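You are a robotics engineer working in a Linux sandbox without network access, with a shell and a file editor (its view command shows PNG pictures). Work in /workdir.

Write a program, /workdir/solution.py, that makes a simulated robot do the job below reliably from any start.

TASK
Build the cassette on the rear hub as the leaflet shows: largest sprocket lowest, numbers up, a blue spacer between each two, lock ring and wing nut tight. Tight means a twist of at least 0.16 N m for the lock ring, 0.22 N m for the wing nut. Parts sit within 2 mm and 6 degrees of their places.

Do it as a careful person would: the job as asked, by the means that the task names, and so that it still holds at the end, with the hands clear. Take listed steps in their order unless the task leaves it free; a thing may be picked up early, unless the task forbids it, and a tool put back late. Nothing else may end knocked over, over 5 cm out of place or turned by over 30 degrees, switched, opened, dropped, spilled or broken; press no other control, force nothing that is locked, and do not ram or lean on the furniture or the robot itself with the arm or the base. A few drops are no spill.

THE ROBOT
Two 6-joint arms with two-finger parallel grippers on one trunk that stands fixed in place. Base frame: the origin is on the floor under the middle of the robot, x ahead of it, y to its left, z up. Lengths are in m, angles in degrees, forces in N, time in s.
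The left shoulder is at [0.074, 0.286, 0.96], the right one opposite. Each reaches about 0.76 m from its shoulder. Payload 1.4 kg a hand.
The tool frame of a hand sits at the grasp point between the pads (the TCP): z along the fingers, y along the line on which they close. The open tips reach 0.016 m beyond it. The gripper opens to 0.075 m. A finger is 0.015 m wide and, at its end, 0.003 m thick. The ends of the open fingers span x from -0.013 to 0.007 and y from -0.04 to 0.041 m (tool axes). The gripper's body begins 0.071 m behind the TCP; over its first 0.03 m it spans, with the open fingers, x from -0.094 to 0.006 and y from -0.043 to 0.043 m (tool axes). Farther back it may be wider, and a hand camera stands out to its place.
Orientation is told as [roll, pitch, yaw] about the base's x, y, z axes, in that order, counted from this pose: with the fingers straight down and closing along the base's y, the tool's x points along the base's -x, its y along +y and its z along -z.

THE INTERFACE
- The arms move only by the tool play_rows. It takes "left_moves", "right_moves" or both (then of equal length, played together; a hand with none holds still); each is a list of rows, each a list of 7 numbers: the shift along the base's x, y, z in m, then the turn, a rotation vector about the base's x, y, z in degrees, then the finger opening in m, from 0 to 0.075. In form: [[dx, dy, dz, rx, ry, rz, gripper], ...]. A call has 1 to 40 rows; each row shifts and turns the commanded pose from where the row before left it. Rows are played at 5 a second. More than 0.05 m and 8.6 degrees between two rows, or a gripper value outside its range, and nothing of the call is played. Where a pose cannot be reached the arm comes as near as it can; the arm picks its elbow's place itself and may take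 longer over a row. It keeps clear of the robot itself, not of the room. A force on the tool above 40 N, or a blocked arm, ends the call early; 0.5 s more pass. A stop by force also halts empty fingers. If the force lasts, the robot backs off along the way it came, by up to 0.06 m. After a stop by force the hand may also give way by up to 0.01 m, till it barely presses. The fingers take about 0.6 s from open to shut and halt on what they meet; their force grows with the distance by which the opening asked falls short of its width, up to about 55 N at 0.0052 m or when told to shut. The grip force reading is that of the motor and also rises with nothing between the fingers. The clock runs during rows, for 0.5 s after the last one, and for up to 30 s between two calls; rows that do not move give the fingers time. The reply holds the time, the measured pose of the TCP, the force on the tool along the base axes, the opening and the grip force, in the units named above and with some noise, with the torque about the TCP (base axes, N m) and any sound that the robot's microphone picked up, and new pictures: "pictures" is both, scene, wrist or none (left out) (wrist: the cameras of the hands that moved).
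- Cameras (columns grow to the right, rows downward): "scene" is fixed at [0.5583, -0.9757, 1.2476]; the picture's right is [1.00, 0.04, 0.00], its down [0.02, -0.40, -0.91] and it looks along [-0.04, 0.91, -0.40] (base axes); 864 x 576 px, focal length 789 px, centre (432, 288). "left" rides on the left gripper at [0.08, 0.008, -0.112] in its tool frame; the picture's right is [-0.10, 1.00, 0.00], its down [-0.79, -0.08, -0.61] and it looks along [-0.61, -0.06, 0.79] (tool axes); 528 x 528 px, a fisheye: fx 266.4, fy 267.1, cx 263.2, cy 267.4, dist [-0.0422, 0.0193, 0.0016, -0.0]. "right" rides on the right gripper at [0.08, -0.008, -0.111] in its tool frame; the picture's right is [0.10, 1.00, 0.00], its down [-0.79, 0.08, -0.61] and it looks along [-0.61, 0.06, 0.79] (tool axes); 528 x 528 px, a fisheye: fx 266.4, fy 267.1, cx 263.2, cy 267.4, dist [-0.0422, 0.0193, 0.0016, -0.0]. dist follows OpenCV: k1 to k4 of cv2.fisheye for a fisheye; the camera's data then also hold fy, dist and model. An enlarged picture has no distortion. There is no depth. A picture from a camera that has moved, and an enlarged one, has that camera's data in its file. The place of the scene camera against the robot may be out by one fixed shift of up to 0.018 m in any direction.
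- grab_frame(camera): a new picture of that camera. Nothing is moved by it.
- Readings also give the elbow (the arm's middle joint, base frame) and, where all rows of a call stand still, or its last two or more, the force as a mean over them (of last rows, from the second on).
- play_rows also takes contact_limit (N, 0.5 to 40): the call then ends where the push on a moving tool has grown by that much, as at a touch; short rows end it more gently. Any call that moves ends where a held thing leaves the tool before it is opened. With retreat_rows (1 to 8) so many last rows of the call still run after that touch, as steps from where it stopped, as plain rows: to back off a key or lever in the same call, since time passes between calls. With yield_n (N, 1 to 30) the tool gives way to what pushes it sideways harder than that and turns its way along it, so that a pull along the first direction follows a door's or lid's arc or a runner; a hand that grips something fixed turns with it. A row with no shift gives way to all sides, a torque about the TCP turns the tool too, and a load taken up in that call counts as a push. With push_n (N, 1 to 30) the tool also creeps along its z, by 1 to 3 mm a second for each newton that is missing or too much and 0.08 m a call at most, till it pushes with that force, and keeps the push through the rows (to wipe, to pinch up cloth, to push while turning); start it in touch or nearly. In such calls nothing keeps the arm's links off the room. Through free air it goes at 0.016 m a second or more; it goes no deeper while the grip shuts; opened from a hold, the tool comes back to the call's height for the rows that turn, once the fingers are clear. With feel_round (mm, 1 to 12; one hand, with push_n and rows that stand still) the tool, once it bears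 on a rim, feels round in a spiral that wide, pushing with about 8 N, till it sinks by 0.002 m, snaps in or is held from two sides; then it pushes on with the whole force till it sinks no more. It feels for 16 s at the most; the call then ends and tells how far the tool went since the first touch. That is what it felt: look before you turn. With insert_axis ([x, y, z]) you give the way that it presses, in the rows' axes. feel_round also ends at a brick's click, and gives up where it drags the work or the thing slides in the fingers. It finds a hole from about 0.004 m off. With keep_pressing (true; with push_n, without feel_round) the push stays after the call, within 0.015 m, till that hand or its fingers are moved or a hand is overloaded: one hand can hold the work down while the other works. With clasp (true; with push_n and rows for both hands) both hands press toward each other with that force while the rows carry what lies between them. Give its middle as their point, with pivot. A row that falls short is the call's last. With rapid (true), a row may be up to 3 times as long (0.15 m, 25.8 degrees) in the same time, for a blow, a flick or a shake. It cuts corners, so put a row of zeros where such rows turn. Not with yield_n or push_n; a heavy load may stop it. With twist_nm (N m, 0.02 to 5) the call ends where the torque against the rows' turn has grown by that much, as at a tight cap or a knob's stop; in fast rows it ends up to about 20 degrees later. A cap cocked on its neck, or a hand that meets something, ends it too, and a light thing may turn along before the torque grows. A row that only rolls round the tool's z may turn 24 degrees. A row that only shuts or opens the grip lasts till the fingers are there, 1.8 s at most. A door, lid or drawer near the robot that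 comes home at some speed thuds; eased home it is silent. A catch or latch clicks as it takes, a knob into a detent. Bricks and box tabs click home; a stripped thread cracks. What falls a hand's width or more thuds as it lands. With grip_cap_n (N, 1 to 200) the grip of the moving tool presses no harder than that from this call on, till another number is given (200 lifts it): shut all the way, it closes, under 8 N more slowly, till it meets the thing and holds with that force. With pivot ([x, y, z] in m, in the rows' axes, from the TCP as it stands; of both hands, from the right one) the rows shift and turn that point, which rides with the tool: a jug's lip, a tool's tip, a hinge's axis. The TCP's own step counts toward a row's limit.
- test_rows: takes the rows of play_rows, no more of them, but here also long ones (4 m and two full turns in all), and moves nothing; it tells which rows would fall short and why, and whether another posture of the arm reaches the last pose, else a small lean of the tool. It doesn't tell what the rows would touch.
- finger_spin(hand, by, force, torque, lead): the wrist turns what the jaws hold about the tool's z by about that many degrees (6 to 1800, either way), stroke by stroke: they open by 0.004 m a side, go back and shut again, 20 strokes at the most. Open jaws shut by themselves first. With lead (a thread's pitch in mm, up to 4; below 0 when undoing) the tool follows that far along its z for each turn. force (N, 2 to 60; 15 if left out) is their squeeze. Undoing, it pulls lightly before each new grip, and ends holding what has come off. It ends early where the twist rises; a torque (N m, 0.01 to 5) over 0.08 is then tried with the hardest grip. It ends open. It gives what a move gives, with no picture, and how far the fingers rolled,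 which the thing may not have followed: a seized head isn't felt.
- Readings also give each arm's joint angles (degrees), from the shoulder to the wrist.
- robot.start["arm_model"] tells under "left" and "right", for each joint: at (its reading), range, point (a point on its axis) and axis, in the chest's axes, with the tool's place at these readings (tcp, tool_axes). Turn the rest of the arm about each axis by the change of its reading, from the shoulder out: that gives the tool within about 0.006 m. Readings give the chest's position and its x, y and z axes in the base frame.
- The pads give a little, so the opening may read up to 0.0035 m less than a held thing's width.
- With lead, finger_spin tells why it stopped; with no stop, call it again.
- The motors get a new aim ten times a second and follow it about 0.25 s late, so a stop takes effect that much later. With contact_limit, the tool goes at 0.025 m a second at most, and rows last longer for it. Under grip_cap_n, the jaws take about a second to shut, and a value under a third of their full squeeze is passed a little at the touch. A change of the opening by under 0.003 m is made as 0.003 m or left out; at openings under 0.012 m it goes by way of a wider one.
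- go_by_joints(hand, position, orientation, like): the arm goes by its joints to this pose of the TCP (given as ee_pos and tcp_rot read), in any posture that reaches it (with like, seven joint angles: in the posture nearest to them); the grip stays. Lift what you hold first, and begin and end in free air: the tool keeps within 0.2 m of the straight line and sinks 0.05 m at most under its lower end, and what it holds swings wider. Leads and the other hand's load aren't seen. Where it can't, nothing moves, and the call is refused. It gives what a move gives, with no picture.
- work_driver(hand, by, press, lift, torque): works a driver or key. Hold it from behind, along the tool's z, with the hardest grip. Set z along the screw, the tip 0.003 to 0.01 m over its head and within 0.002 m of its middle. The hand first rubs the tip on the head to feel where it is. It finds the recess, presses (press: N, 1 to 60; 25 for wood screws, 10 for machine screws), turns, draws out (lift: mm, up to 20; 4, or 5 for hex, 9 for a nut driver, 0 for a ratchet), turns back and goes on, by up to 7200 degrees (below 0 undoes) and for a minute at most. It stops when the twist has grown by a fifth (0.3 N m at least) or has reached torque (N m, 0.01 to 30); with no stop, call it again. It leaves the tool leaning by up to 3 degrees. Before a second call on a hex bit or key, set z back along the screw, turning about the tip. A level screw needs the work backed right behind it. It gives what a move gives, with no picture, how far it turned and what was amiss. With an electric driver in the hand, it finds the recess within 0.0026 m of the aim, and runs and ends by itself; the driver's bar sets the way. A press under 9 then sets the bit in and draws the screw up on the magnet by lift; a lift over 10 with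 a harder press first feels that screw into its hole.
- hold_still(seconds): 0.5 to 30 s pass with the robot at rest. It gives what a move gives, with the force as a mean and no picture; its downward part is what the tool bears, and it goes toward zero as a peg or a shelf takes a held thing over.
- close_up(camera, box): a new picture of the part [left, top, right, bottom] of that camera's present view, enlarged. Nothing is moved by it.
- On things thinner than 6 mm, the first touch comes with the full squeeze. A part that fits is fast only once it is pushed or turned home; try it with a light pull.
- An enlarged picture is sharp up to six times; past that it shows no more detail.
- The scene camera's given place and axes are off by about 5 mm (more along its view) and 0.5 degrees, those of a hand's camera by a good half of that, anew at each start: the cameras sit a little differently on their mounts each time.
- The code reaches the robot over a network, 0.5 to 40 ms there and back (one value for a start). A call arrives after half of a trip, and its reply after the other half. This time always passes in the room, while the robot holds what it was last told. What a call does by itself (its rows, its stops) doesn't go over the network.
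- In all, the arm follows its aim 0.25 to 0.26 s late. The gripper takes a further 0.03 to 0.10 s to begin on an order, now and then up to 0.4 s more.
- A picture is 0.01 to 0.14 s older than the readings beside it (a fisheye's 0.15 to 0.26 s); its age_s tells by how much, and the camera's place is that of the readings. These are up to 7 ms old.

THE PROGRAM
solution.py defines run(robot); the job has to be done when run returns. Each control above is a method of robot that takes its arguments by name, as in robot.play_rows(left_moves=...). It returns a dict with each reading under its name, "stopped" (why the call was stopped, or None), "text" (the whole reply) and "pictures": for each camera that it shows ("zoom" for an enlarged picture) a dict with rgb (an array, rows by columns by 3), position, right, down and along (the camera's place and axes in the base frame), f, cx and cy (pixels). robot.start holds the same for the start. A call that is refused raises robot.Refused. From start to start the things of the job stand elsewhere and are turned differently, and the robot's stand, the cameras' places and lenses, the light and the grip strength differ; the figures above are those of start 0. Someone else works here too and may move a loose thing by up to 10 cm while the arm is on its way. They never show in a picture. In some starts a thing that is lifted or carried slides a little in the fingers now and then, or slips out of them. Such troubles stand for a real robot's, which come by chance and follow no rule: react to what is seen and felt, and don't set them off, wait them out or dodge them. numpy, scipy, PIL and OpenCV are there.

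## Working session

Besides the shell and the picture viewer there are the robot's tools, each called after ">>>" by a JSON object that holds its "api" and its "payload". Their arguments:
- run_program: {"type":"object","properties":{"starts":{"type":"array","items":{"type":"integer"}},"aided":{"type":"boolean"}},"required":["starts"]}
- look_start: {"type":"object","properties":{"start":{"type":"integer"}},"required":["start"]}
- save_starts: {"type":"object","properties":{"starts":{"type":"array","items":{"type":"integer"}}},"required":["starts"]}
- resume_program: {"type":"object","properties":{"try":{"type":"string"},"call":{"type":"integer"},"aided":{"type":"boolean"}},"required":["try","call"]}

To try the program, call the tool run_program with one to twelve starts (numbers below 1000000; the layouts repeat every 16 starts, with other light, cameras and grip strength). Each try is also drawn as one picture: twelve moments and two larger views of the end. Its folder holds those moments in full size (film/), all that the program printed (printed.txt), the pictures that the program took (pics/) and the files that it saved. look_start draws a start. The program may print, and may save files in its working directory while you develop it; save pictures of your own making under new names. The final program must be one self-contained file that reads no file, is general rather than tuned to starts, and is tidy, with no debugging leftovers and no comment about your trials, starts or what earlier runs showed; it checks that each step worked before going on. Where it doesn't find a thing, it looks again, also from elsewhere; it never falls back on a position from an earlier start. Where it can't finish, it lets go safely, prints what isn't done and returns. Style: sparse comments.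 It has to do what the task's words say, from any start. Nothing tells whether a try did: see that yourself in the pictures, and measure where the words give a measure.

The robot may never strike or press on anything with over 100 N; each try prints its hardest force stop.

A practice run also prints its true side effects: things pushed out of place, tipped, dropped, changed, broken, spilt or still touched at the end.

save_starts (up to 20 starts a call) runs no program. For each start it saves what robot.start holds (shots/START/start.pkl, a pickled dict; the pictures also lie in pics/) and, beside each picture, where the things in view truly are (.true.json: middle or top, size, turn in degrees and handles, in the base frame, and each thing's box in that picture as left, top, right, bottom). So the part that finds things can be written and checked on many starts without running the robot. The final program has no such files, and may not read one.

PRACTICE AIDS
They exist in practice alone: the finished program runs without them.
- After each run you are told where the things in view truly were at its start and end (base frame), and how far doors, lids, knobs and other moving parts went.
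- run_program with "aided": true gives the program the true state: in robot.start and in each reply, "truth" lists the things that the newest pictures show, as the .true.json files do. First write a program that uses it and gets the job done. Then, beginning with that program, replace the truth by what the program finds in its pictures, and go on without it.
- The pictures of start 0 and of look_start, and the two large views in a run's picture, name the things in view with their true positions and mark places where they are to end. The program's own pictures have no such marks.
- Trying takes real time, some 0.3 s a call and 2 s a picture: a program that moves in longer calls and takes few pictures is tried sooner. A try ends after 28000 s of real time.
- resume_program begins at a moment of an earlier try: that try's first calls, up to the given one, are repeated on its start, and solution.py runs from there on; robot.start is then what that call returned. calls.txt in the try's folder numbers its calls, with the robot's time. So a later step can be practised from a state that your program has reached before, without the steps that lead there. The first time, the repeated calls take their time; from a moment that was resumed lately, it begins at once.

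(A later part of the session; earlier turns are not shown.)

```bash
cd /workdir && wc -l src/*.py && cat mk.sh && cat exp/e21.py && cat devhead.py
```

```text
  155 src/a_kin.py
  334 src/b_vision.py
  199 src/c_parts.py
  163 src/d_arm.py
   77 src/e_room.py
  149 src/f_bench.py
   77 src/g_hold.py
  194 src/h_job.py
  107 src/i_fit.py
   91 src/j_wide.py
   81 src/k_screw.py
   98 src/m_build.py
 1725 total
#!/bin/sh
# mk.sh exp.py [checkpoint files] : build an experiment solution
cd /workdir; cat src/[a-x]_*.py devhead.py "$1" > solution.py; shift
for f in "$@"; do echo "CK.append('$(base64 -w0 $f)')" >> solution.py; done
python3 -c "import ast;ast.parse(open('solution.py').read())"
def run(robot):
    robot=dev_start(robot); b=restore(Builder) if CK else Builder(robot)
    try:
        if b.hub is None: b.survey()
        for p in b.parts[len(b.built):UPTO]:
            checkpoint(b,'p%d'%len(b.built))
            b.mount(p)
        checkpoint(b,'p%d'%len(b.built))
    except Exception: log(traceback.format_exc())
UPTO=20


# ---- dev helpers
import pickle, io, sys, base64, zlib, time, traceback
np.set_printoptions(precision=2, suppress=True, linewidth=200)
_log = open('log.txt', 'w'); _pics = {}; _keepalive = []
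class Counting:
    def __init__(self, robot): self.__dict__.update(r=robot, n=0, k=0, clock=0, start=robot.start, Refused=robot.Refused, last=None)
    def __getattr__(self, name):
        f = getattr(self.r, name)
        def call(**k):
            self.n += 1; r = f(**k); self.clock = r.get('clock', self.clock); self.last = r
            for p in (r.get('pictures') or {}).values(): self.k += 1; _pics[id(p['rgb'])] = (self.k, p['rgb'])
            for old in list(_pics)[:-30]: del _pics[old]
            if r.get('stopped'): log('   STOPPED', name, r['stopped'])
            if 'ound' in r.get('text', '') and 'sound' in r.get('text', '').lower(): log('   SOUND', [l for l in r['text'].split('\n') if 'sound' in l.lower()])
            return r
        return call
ROBOT = None
def log(*a): print('[p%d %.1fs]' % (ROBOT.k, ROBOT.clock) if ROBOT else '', *a, file=_log, flush=True)
def brief(p): return '%s yaw %.1f tilt %s' % (p.p * 1000, p.yaw, rotvec(swing(Z, p.R[:, 2]))[:2])
class Pk(pickle.Pickler):
    def persistent_id(self, o):
        if isinstance(o, type) and globals().get(o.__name__) is o: return ('cls', o.__name__)
        if isinstance(o, Counting): return ('robot', 0)
        if isinstance(o, np.ndarray) and o.ndim == 3 and o.dtype == np.uint8: return ('pic', _pics.get(id(o), (0,))[0])
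_recf = open('rec.pkl', 'wb'); _rec = Pk(_recf)
def record(tag, **k):
    d = dict(tag=tag, n=ROBOT.n, **k); _rec.dump(d); _recf.flush()
_locate = locate
def locate(views, shape, guess, *a, **k):
    f = _locate(views, shape, guess, *a, **k)
    fr = sys._getframe(1); record('locate', where=fr.f_code.co_name + '<' + fr.f_back.f_code.co_name, views=[slim(v) for v in views], shape=shape, guess=guess, a=a, k=k, pose=f.pose, score=f.score)
    return f
def slim(v):
    d = dict(v.__dict__); d['rgb'] = _pics.get(id(v.rgb), (0,))[0]; d.pop('smooth'); return d
def dev_start(robot):
    global ROBOT
    ROBOT = Counting(robot); return ROBOT
def true_pose(robot, name):
    t = [t for t in robot.start['truth'] if name in t['name']][0]
    return flat([*t['centre'][:2], t['foot_top_z'][0]], t['yaw'])
def state(b):
    for p in b.parts: log('   ', p.name, brief(p.pose) if p.pose is not None else None)
    log('    hub', brief(b.hub) if b.hub is not None else None, [a.offset[3:] for a in b.arms.values()])
def dump_state(b, name='state.pkl'):
    d = dict(parts=[None if p.pose is None else (p.pose.p, p.pose.R) for p in b.parts], hub=None if b.hub is None else (b.hub.p, b.hub.R), built=len(b.built),
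             arms={n: dict(base=a.base, offset=a.offset, tilt_info=a.tilt_info, tilt_sum=a.tilt_sum, mount=(a.mount.p, a.mount.R), given=(a.given_mount.p, a.given_mount.R), mount_score=a.mount_score,
                           lens={k: v for k, v in a.lens.items() if k != 'rgb'}, read=(a.read.p, a.read.R), aim=(a.aim.p, a.aim.R), opening=a.opening, width=a.width) for n, a in b.arms.items()}, n=ROBOT.n)
    pickle.dump(d, open(name, 'wb'))
DEV_EYE = False
class Ck(pickle.Pickler):
    def persistent_id(self, o):
        if isinstance(o, type) and globals().get(o.__name__) is o: return ('cls', o.__name__)
        if isinstance(o, Counting): return ('robot', 0)
        if isinstance(o, Part): return ('part', self.parts.index(o))
        if isinstance(o, np.ndarray) and o.ndim == 3 and o.dtype == np.uint8: return ('zeros', o.shape)
def checkpoint(b, tag):
    f = io.BytesIO(); p = Ck(f); p.parts = b.parts
    p.dump((b.__dict__, [(q.pose, q.seat) for q in b.parts], ROBOT.n))
    open('ck_%d_%s.pkl' % (ROBOT.n, tag.replace(' ', '')), 'wb').write(f.getvalue()); log('CK', ROBOT.n, tag)
def restore(cls, data=None):
    best = None
    for k, c in enumerate([data] if data else [base64.b64decode(c) for c in CK]):
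        parts = all_parts()
        class U(pickle.Unpickler):
            def persistent_load(self, k): return {'cls': lambda: globals()[k[1]], 'robot': lambda: ROBOT, 'part': lambda: parts[k[1]], 'zeros': lambda: np.zeros(k[1], np.uint8)}[k[0]]()
        d, ps, n = U(io.BytesIO(c)).load()
        e = sum(norm(a.read.p - ROBOT.start[h + '_ee_pos']) for h, a in d['arms'].items())
        if best is None or e < best[0]: best = e, d, ps, n, parts
    e, d, ps, n, parts = best
    b = cls(RealStart(d)); b.__dict__.update(d)
    for q, (pose, seat) in zip(parts, ps): q.pose = pose
    ROBOT.n = n; ROBOT.k = int('zoom' in (ROBOT.start.get('pictures') or {})); ROBOT.clock = ROBOT.start.get('clock', 0)
    return b
class RealStart:
    def __init__(self, d):
        self.start = dict(ROBOT.start, pictures={h: a.lens for h, a in d['arms'].items()})
        self.start.setdefault('chest position', np.zeros(3)); self.start.setdefault('chest axes', np.eye(3))
        for h in HANDS:
            for k, v in (('_tcp_rot', [0, 0, 0]), ('_ee_pos', [.3, 0, 1]), ('_width', .07), ('_wrist_force', [0] * 3), ('_wrist_torque', [0] * 3)): self.start.setdefault(h + k, v)
CK = []
```

```bash
cd /workdir && cat src/c_parts.py src/d_arm.py
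```

```text
# ---------------------------------------------------------------- the parts

TOOTH = (0, 0.08, 0.16, 0.24, 0.32, 0.425, 0.5), (-3.85, -3.7, -3.25, -2.35, -0.7, 2.1, 2.25)
SPLINE = 40.0


def notched(count, width, radius, notch):
    """Radii of a circle with evenly spread notches, the first on the x axis."""
    return np.where(abs(radius * sin(wrap(ANGLES, 360 / count))) < width / 2, notch, radius)


def oblong(length, width):
    return 0.5 / np.maximum(abs(cos(ANGLES)) / length, abs(sin(ANGLES)) / width)


def blueness(rgb):
    return np.log((2 * rgb[..., 2] + 16) / (rgb[..., 0] + rgb[..., 1] + 16))


class Part:
    """Its frame lies in the middle of its underside.

    seat: its height on the hub (mm), from the top of the freehub. mouth: the height at which it begins to go on.
    period: the turn after which its outline repeats, 0 if it is round.
    stand: how far over the table it is laid out (mm). thread: its pitch, and the twist at which it is tight.
    """

    likely = 0.36

    def __init__(self, name, bodies, seat, period=0.0, stand=21.0, colour=None, mouth=0.0, thread=None):
        self.name, self.shape, self.seat, self.period = name, Shape(bodies), seat * MM, period
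        self.radius, self.height, self.stand, self.colour = bodies[0].radius, bodies[0].high, stand * MM, colour
        self.outline, self.repeat, self.mouth, self.thread = self.shape, period, mouth * MM, thread
        self.pose, self.disturbed, self.raised = None, False, self.height < 5 * MM
        rim = heading(np.arange(0, 360, 30)) * self.radius
        self.hull = np.vstack([rim, rim + Z * self.height] + [b.points for b in bodies if isinstance(b, Block)])
        self.middle = Z * self.hull[:, 2].max() / 2
        self.face = heading(np.arange(0, 360, 15)) * (bodies[0].bore.radius.max() + 1.4 * MM) + Z * self.height

    def turned(self, pose, doubt=180.0, apart=1.4 * MM):
        """The pose in each turn that needs trying when its own is known to within so many degrees."""
        half = min(doubt, self.period / 2)
        count = int(np.radians(half) * self.shape.radius / apart + 0.5)
        return [pose @ flat(0 * Z, k * half / (count + 0.5)) for k in range(-count, count + 1)]

    def either_way_up(self, pose):
        return [pose]

    def nearest(self, pose, other):
        """Of the turns that leave it as it is, the one nearest to another pose."""
        off = (pose.inv @ other).yaw
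        return pose @ flat(0 * Z, off - wrap(off, self.repeat) if self.repeat else off)

    def spots(self, view, point, count):
        """Where it may lie round a point of an overhead view: (match, guesses)."""
        guesses = self.turned(flat(point), apart=2.5 * MM)
        return [(match, self.turned(pose)) for match, pose in search(view, self.outline, guesses, 0.075, count=count)
                if match > self.likely and self.has_colour(view, pose)]

    def has_colour(self, view, pose):
        if self.colour is None:
            return True
        rgb = sample(view.rgb, view.project(pose @ self.face)[None])[0].astype(float)
        return np.mean(self.colour(*rgb.T)) > 0.5

    def find(self, views, guesses, radius, tilt, others=()):
        """Its fit, when nothing sure is known of its turn."""
        return locate(views, self.outline, guesses, radius, (tilt, tilt, 8 if self.period else 0.01), others)


class Sprocket(Part):
    likely = 0.24

    def __init__(self, teeth, seat):
        pitch = 360 / teeth
        circle = 6.35 / sin(pitch / 2)
        rim = circle + np.interp(abs(wrap(ANGLES, pitch)) / pitch, *TOOTH)
        holes = [((circle - 13.25) * heading(a), 4.2) for a in range(10, 360, 40) if teeth > 20]
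        super().__init__(f"{teeth}-tooth sprocket", [Prism(0, 1.8, rim, notched(9, 4.4, 17.6, 16.3), holes)], seat, pitch)
        self.teeth, self.outline, self.repeat = teeth, Shape([Prism(0, 1.8, rim)]), 360 / np.gcd(teeth, 9)

    def find(self, views, guesses, radius, tilt, others=()):
        """Fits the teeth, then tries each of them for the one at which the splines begin."""
        pose = super().find(views, guesses, radius, tilt, others).pose
        turns = [pose @ flat(0 * Z, k * self.period) for k in range(self.teeth // np.gcd(self.teeth, 9))]
        pose = max(turns, key=lambda turn: agreement(views[0], self.shape, turn, others))
        return Fit(views, self.shape, pose, [2 * MM] * 3 + [tilt, tilt, 2], others, spans=(3, 2))


class Tall(Part):
    """A part that may have fallen over. tone: 1 if it is bluer than the wood, -1 if yellower."""

    def __init__(self, name, bodies, seat, period, stand, tone, mouth, thread=None):
        super().__init__(name, bodies, seat, period, stand, mouth=mouth, thread=thread)
        self.tone = tone

    def either_way_up(self, pose):
        return [pose] if self.period else [pose, pose @ Pose(self.height * Z, rot(180 * X))]

    def postures(self, point):
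        middle = Pose(-self.middle)
        tips = [(45, 0), (68, 0), (90, 0), (90, 17), (90, -17), (112, 0)] if self.period else [(90, 0)]
        return self.turned(flat(point) @ middle, apart=2.5 * MM) + [
            flat(point, yaw) @ Pose(R=rot(X * tip) @ rot(Z * roll)) @ middle
            for tip, roll in tips for yaw in range(0, 360 if self.period else 180, 15)]

    def spots(self, view, point, count):
        tone = blueness(cv2.GaussianBlur(view.smooth, (0, 0), 1))
        wood = tone[(view.smooth[..., 0] > view.smooth[..., 1]) & (tone < -0.25)]
        odd = (tone - np.median(np.r_[wood, 0])) * self.tone > 0.22
        odd = cv2.morphologyEx(odd.astype(np.uint8), cv2.MORPH_OPEN, np.ones((4, 4)))
        _, _, boxes, middles = cv2.connectedComponentsWithStats(cv2.dilate(odd, np.ones((5, 5))))
        size, found = view.pixel_size(point), []
        for box, middle in zip(boxes[1:], middles[1:]):
            off = (middle - view.project(point)) * [size, -size]
            fill = box[4] * size ** 2 / (self.shape.radius * 2 * self.hull[:, 2].max())
            if abs(off).max() < 0.075 and 0.25 < fill < 2 and box[2:4].max() * size < 2 * self.shape.radius + 0.025:
                found.append((0.2 - abs(off).max(), self.postures(point + np.r_[off, 0.01])))
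        return found

    def has_colour(self, view, pose):
        inside = pose @ (np.vstack([0.7 * self.radius * RING + Z * self.height * share for share in (0.3, 0.7)]))
        around = pose @ self.middle + (self.shape.radius + 0.01) * heading(np.arange(0, 360, 15))
        inside, around = (np.median(blueness(sample(view.smooth, view.project(p)[None]))) for p in (inside, around))
        return (inside - around) * self.tone > 0.2

    def find(self, views, guesses, radius, tilt, others=()):
        slack = (12, 12, 12 if self.period else 0.01)
        return locate(views, self.shape, guesses, radius, slack, others, tries=6)


def all_parts():
    parts = [Part("spoke guard", [Prism(0, 2, 68.5, 17.6)], -38)]
    for k, teeth in enumerate((32, 28, 24, 21, 18, 16, 14, 12)):
        if k:
            parts.append(Part("spacer", [Prism(0, 3, 21.0, 17.6, step=0.7, bevel=0.5)], 4.73 * k - 38.95, stand=23,
                              colour=lambda r, g, b: b > 0.95 * r))
        parts.append(Sprocket(teeth, 4.73 * k - 36))
    ring = [Prism(0, 8.9, 20.2 + 0.42 * cos(30 * ANGLES), 10.45, step=0.7), Prism(-4.2, 0, 14.0, 10.45, levels=(0,))]
    wing = [(7.7, 2.3), (21, 9.3), (23.5, 19.5), (21.5, 22), (14.5, 22), (7.7, 11.5)]
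    wings = [Block((s * r, y, z) for r, z in wing for y in (-2, 2)) for s in (1, -1)]
    return parts + [
        Part("lock ring", ring, 1.3, 12, stand=13, colour=lambda r, g, b: r - g > 2 * (g - b) + 15, mouth=5.5,
             thread=(1.05 * MM, 0.16)),
        Tall("sleeve", [Prism(0, 25.5, 8.3, 5.5, step=0.5, bevel=0.25)], -8.5, 0, stand=3, tone=-1, mouth=28.5),
        Part("washer", [Prism(0, 2, 10.9, 5.45, step=0.5, bevel=0.3)], 17, stand=22, mouth=28.5),
        Tall("wing nut", [Prism(0, 11.5, 9.0, 5.25, step=0.5), *wings], 19, 180, stand=9, tone=1, mouth=26.2,
             thread=(1.5 * MM, 0.22))]


AXLE_TOP, HUB_HEIGHT = 0.0285, 0.15
AXLE = [Prism(-8, 26.2, 4.93, levels=()), Prism(26.2, 28.5, 4.05, step=0.4, levels=(1,))]
FREEHUB = [Prism(-38, -1.5, notched(9, 5.7, 17.4, 15.0), step=0.7), Prism(-38, -12, 16.0, levels=(0,)),
           Prism(-12, 0, 16.0, 13.6, levels=(1,), bevel=0.45)]
SPOKES = [(24.5 * heading(a), 1.25) for a in np.arange(16) * 22.5]
FLANGE = [Prism(-43.6, -38, 21.03), Prism(-46.9, -43.6, 29.05, holes=SPOKES)]
BARREL = [Prism(-98, -46.8, 17.0, levels=()), Prism(-130, -101.3, 19.0, levels=())]
FOOT = Prism(-150, -130, oblong(130, 100), step=3, levels=(1,), bevel=0.5)
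HUB = Shape([*AXLE, *FREEHUB, *FLANGE, Prism(-101.3, -98, 29.05, holes=SPOKES), FOOT], BARREL)
HEAD = np.vstack([0.02 * RING - 0.03 * Z, AXLE_TOP * Z])
RIBS = Shape(FREEHUB[:1], [*AXLE, *FREEHUB[1:], *FLANGE])


def green_feet(view, point):
    """Green oblongs in an overhead view that may be the hub's foot: (misfit, pose of the hub)."""
    red, green, blue = view.smooth.transpose(2, 0, 1)
    mask = ((green > 1.12 * red + 2) & (green > blue)).astype(np.uint8)
    size, found = view.pixel_size(point), []
    for outline in cv2.findContours(mask, cv2.RETR_EXTERNAL, cv2.CHAIN_APPROX_SIMPLE)[0]:
        middle, sides, angle = cv2.minAreaRect(outline)
        misfit = norm(np.sort(sides) * size - [0.10, 0.13])
        if misfit < 0.05:
            at = point + np.r_[(middle - view.project(point)) * [size, -size], -FOOT.high]
            found.append((misfit, flat(at, -angle)))
    return found


# ---------------------------------------------------------------- the hand, in tool axes

TIP = [(4.5, 0, 16), (-5, 0, 16), (4.5, 2.9, 16), (-5, 2.9, 16), (5, 0, -4), (-21.5, 0, -4), (5, 7.3, -4), (-21.5, 4, -4)]
ROOT = [(5, 0, -3), (-20, 0, -3), (5, 7.2, -3), (-20, 4, -3), (6, 0, -66), (-74, 0, -66), (6, 25, -66), (-74, 10, -66)]
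TIPS, ROOTS = ({s: Block(np.array(corners) * [1, s, 1], 0.3) for s in (1, -1)} for corners in (TIP, ROOT))
PALM = [Block(itertools.product((-94, 6), (-43, 43), (-101, -60)), 3),
        Block([(-44 + 32 * cos(a), 32 * sin(a), z) for a in range(0, 360, 45) for z in (-200, -101)], 3)]
CAMERA = [Block(itertools.product((76, 100), (-14, 14), (-136, -109)), 3),
          Block(itertools.product((-12, 76), (-5, 5), (-130, -120)), 3)]
CORNER = np.array([6.8, 0.0, 16.2]) * MM


def hand_shape(width):
    tips, roots = ([Placed(blocks[s], Pose(Y * s * width / 2)) for s in (1, -1)] for blocks in (TIPS, ROOTS))
    return Shape(tips, roots + PALM)


def hand_points(width):
    fingers = [blocks[s].points + Y * s * width / 2 for blocks in (TIPS, ROOTS) for s in (1, -1)]
    return np.vstack(fingers + [block.points for block in PALM + CAMERA])


# ---------------------------------------------------------------- an arm and its camera

OPEN = 0.075


def between(a, b, t):
    return Pose(a.p + t * (b.p - a.p), rot(t * rotvec(b.R @ a.R.T)) @ a.R)


def step(a, b):
    return np.r_[b.p - a.p, rotvec(b.R @ a.R.T)]


class Arm:
    """Poses are those of the TCP, their axes corrected by how far the wrist stands from its readings."""

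    def __init__(self, robot, name):
        start = robot.start
        self.robot, self.name, self.lens = robot, name, start["pictures"][name]
        self.base = start["chest position"] + np.array([0.06, 0.3 * SIDE[name], 0]) @ start["chest axes"]
        self.offset, self.tilt_info, self.tilt_sum = np.zeros(6), np.zeros((3, 3)), np.zeros(3)
        self.note(start)
        self.opening, self.still, self.aim, self.load = min(self.width, OPEN), True, self.read, np.zeros((0, 3))
        self.mount = self.given_mount = self.read.inv @ camera_pose(self.lens)
        self.mount_score = 0.3

    def note(self, reply):
        roll, pitch, yaw = reply[self.name + "_tcp_rot"]
        self.read = Pose(reply[self.name + "_ee_pos"], rot(Z * yaw) @ rot(Y * pitch) @ rot(X * roll) @ DOWN)
        self.width, self.stopped, self.text = reply[self.name + "_width"], reply["stopped"], reply["text"]
        self.force, self.torque = (np.array(reply[f"{self.name}_wrist_{k}"]) for k in ("force", "torque"))

    def joints(self, pose):
        return inverse(self.base, pose)[0]

    def corrected(self, pose, sign=1):
        q = self.joints(pose)
        return Pose(pose.p, forward(self.base, q + sign * self.offset)[0].R @ forward(self.base, q)[0].R.T @ pose.R)

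    @property
    def pose(self):
        return self.corrected(self.read)

    @property
    def target(self):
        """Where it was last sent: where it would be if nothing held it back."""
        return self.corrected(self.aim)

    def play(self, rows, **options):
        rows, self.still = [[*map(float, row), float(self.opening)] for row in rows], False
        for k in range(0, len(rows), 40):
            self.note(self.robot.play_rows(**{self.name + "_moves": rows[k:k + 40]}, **options))
            if self.stopped:
                self.aim = self.read
                if "twist_nm" not in options:
                    raise Failed(self.stopped)
                return False
        return True

    def follow(self, path, pace=1.0, **options):
        """Goes along close-lying poses, gently at both ends."""
        path = [self.aim] + [self.corrected(pose, -1) for pose in path]
        self.aim = path[-1]
        steps = np.array([step(a, b) for a, b in zip(path, path[1:])])
        cost = np.maximum(np.linalg.norm(steps[:, :3], axis=1) / 0.032, np.linalg.norm(steps[:, 3:], axis=1) / 5.5)
        run = np.r_[0, np.cumsum(cost / pace + 1e-9)]
        t = np.linspace(0, 1, int(np.ceil(run[-1])) + 1)
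        at = np.interp(run[-1] * (t - 0.4 * sin(360 * t) / (2 * np.pi)), run, np.arange(len(path)))
        poses = [between(path[int(k)], path[min(int(k) + 1, len(path) - 1)], k % 1) for k in at]
        return self.play([step(a, b) for a, b in zip(poses, poses[1:])], **options)

    def glide(self, goal, pace=0.5, **options):
        return self.follow([goal], pace, **options)

    def trace(self, path, **options):
        """Takes one row for each pose."""
        path = [self.aim] + [self.corrected(pose, -1) for pose in path]
        self.aim = path[-1]
        return self.play([step(a, b) for a, b in zip(path, path[1:])], **options)

    def rest_aim(self):
        if norm(self.read.p - self.aim.p) > 8 * MM:
            self.rest()
            self.aim = self.read

    def rest(self):
        for _ in range(4):
            if self.still:
                return
            before = self.read
            self.play(np.zeros((1, 6)))
            self.still = norm(self.read.p - before.p) < 0.25 * MM

    def settle(self, goal, across=1.5 * MM, along=2.0 * MM, tries=5):
        """Makes up for sag; each try begins with a small hop, which frees the joints."""
        if norm(goal.p - self.target.p) > 5 * MM or norm(step(self.target, goal)[3:]) > 3:
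            self.glide(goal)
        self.aim = self.corrected(goal, -1)
        q = self.joints(self.aim)
        hop = self.joints(self.aim.shifted(5 * MM * Z)) - q
        hop = np.where(abs(hop) < 0.6, np.copysign([0.3, 0.3, 0.6, 0.6, 0.6, 0.6], hop), hop)
        path = [forward(self.base, q + share * hop)[0] for share in (0, 1, 1, 0.6, 0.3, 0.1, 0, 0)]
        rows = np.array([step(a, b) for a, b in zip(path, path[1:])])
        for k in range(tries + 1):
            miss = step(self.read, self.aim)
            if norm(miss[:2]) < across and abs(miss[2]) < along and norm(miss[3:]) < 0.8:
                return True
            if norm(miss[:3]) > 0.03 or norm(miss[3:]) > 8:
                raise Failed(f"the {self.name} arm is held up")
            if k < tries:
                self.play(rows + np.eye(len(rows))[:, :1] * miss * (0.6 if k else 0.9))
                log('      settle', k, step(self.read, self.aim) * [1000, 1000, 1000, 1, 1, 1])
        return False

    def grip(self, opening, force=200):
        self.opening = float(np.clip(opening, 0, OPEN))
        self.play(np.zeros((2, 6)), grip_cap_n=force)

    def release(self, opening):
        self.grip(opening)
        self.load = np.zeros((0, 3))

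    def view(self, picture):
        self.read = camera_pose(picture) @ self.given_mount.inv
        return View(picture, self.pose @ self.mount)

    def close_up(self, points, margin):
        """An enlarged picture of these points with a margin round them."""
        self.rest()
        wide, points = View(self.lens, self.pose @ self.mount), np.atleast_2d(points)
        px, middle = wide.project(points), (points.min(0) + points.max(0)) / 2
        half = max(44, np.ptp(px, axis=0).max() / 2 + margin / wide.pixel_size(middle))
        half = int(np.clip(half * (unit(middle - wide.pose.p) @ wide.pose.R[:, 2]), 25, 130))
        middle = np.clip(np.rint((px.min(0) + px.max(0)) / 2), half, np.array(wide.rgb.shape[1::-1]) - half)
        box = [int(v) for v in (*(middle - half), *(middle + half))]
        return self.view(self.robot.close_up(camera=self.name, box=box)["pictures"]["zoom"])

    def blind(self):
        """What its hand hides."""
        return hand_shape(self.width), self.pose

    def calibrate(self):
        """Finds out from the fingertips how the camera sits on the hand."""
        self.grip(0.04)
        view = self.close_up(self.pose @ np.array([[0.005, 0.024, 0.008], [0.005, -0.024, 0.008]]), 0.01)
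        shape, pose = self.blind()
        start = search(view, shape, [pose], 0.009)[0][1]
        fit = Fit([view], shape, pose, [0.005] * 3 + [0.02] * 3, spans=(5, 3, 2, 2), start=start)
        if fit.score > self.mount_score:
            self.mount, self.mount_score = fit.pose.inv @ view.pose, fit.score
        self.grip(OPEN)

    def learn_tilt(self, thing, doubt):
        """Takes a thing seen from the present pose as level, to within so many degrees."""
        q, pose = self.joints(self.pose), self.pose
        axes = np.array([rotvec(forward(self.base, q + d)[0].R @ pose.R.T) for d in np.eye(6)[3:]]).T[:2]
        turn = rotvec(swing(thing.R[:, 2], Z))[:2] + axes @ self.offset[3:]
        self.tilt_info = 0.85 * self.tilt_info + axes.T @ axes / doubt ** 2
        self.tilt_sum = 0.85 * self.tilt_sum + axes.T @ turn / doubt ** 2
        self.offset[3:] = np.linalg.solve(self.tilt_info + np.eye(3) / 2.0 ** 2, self.tilt_sum)
        return self.pose @ pose.inv @ thing
```

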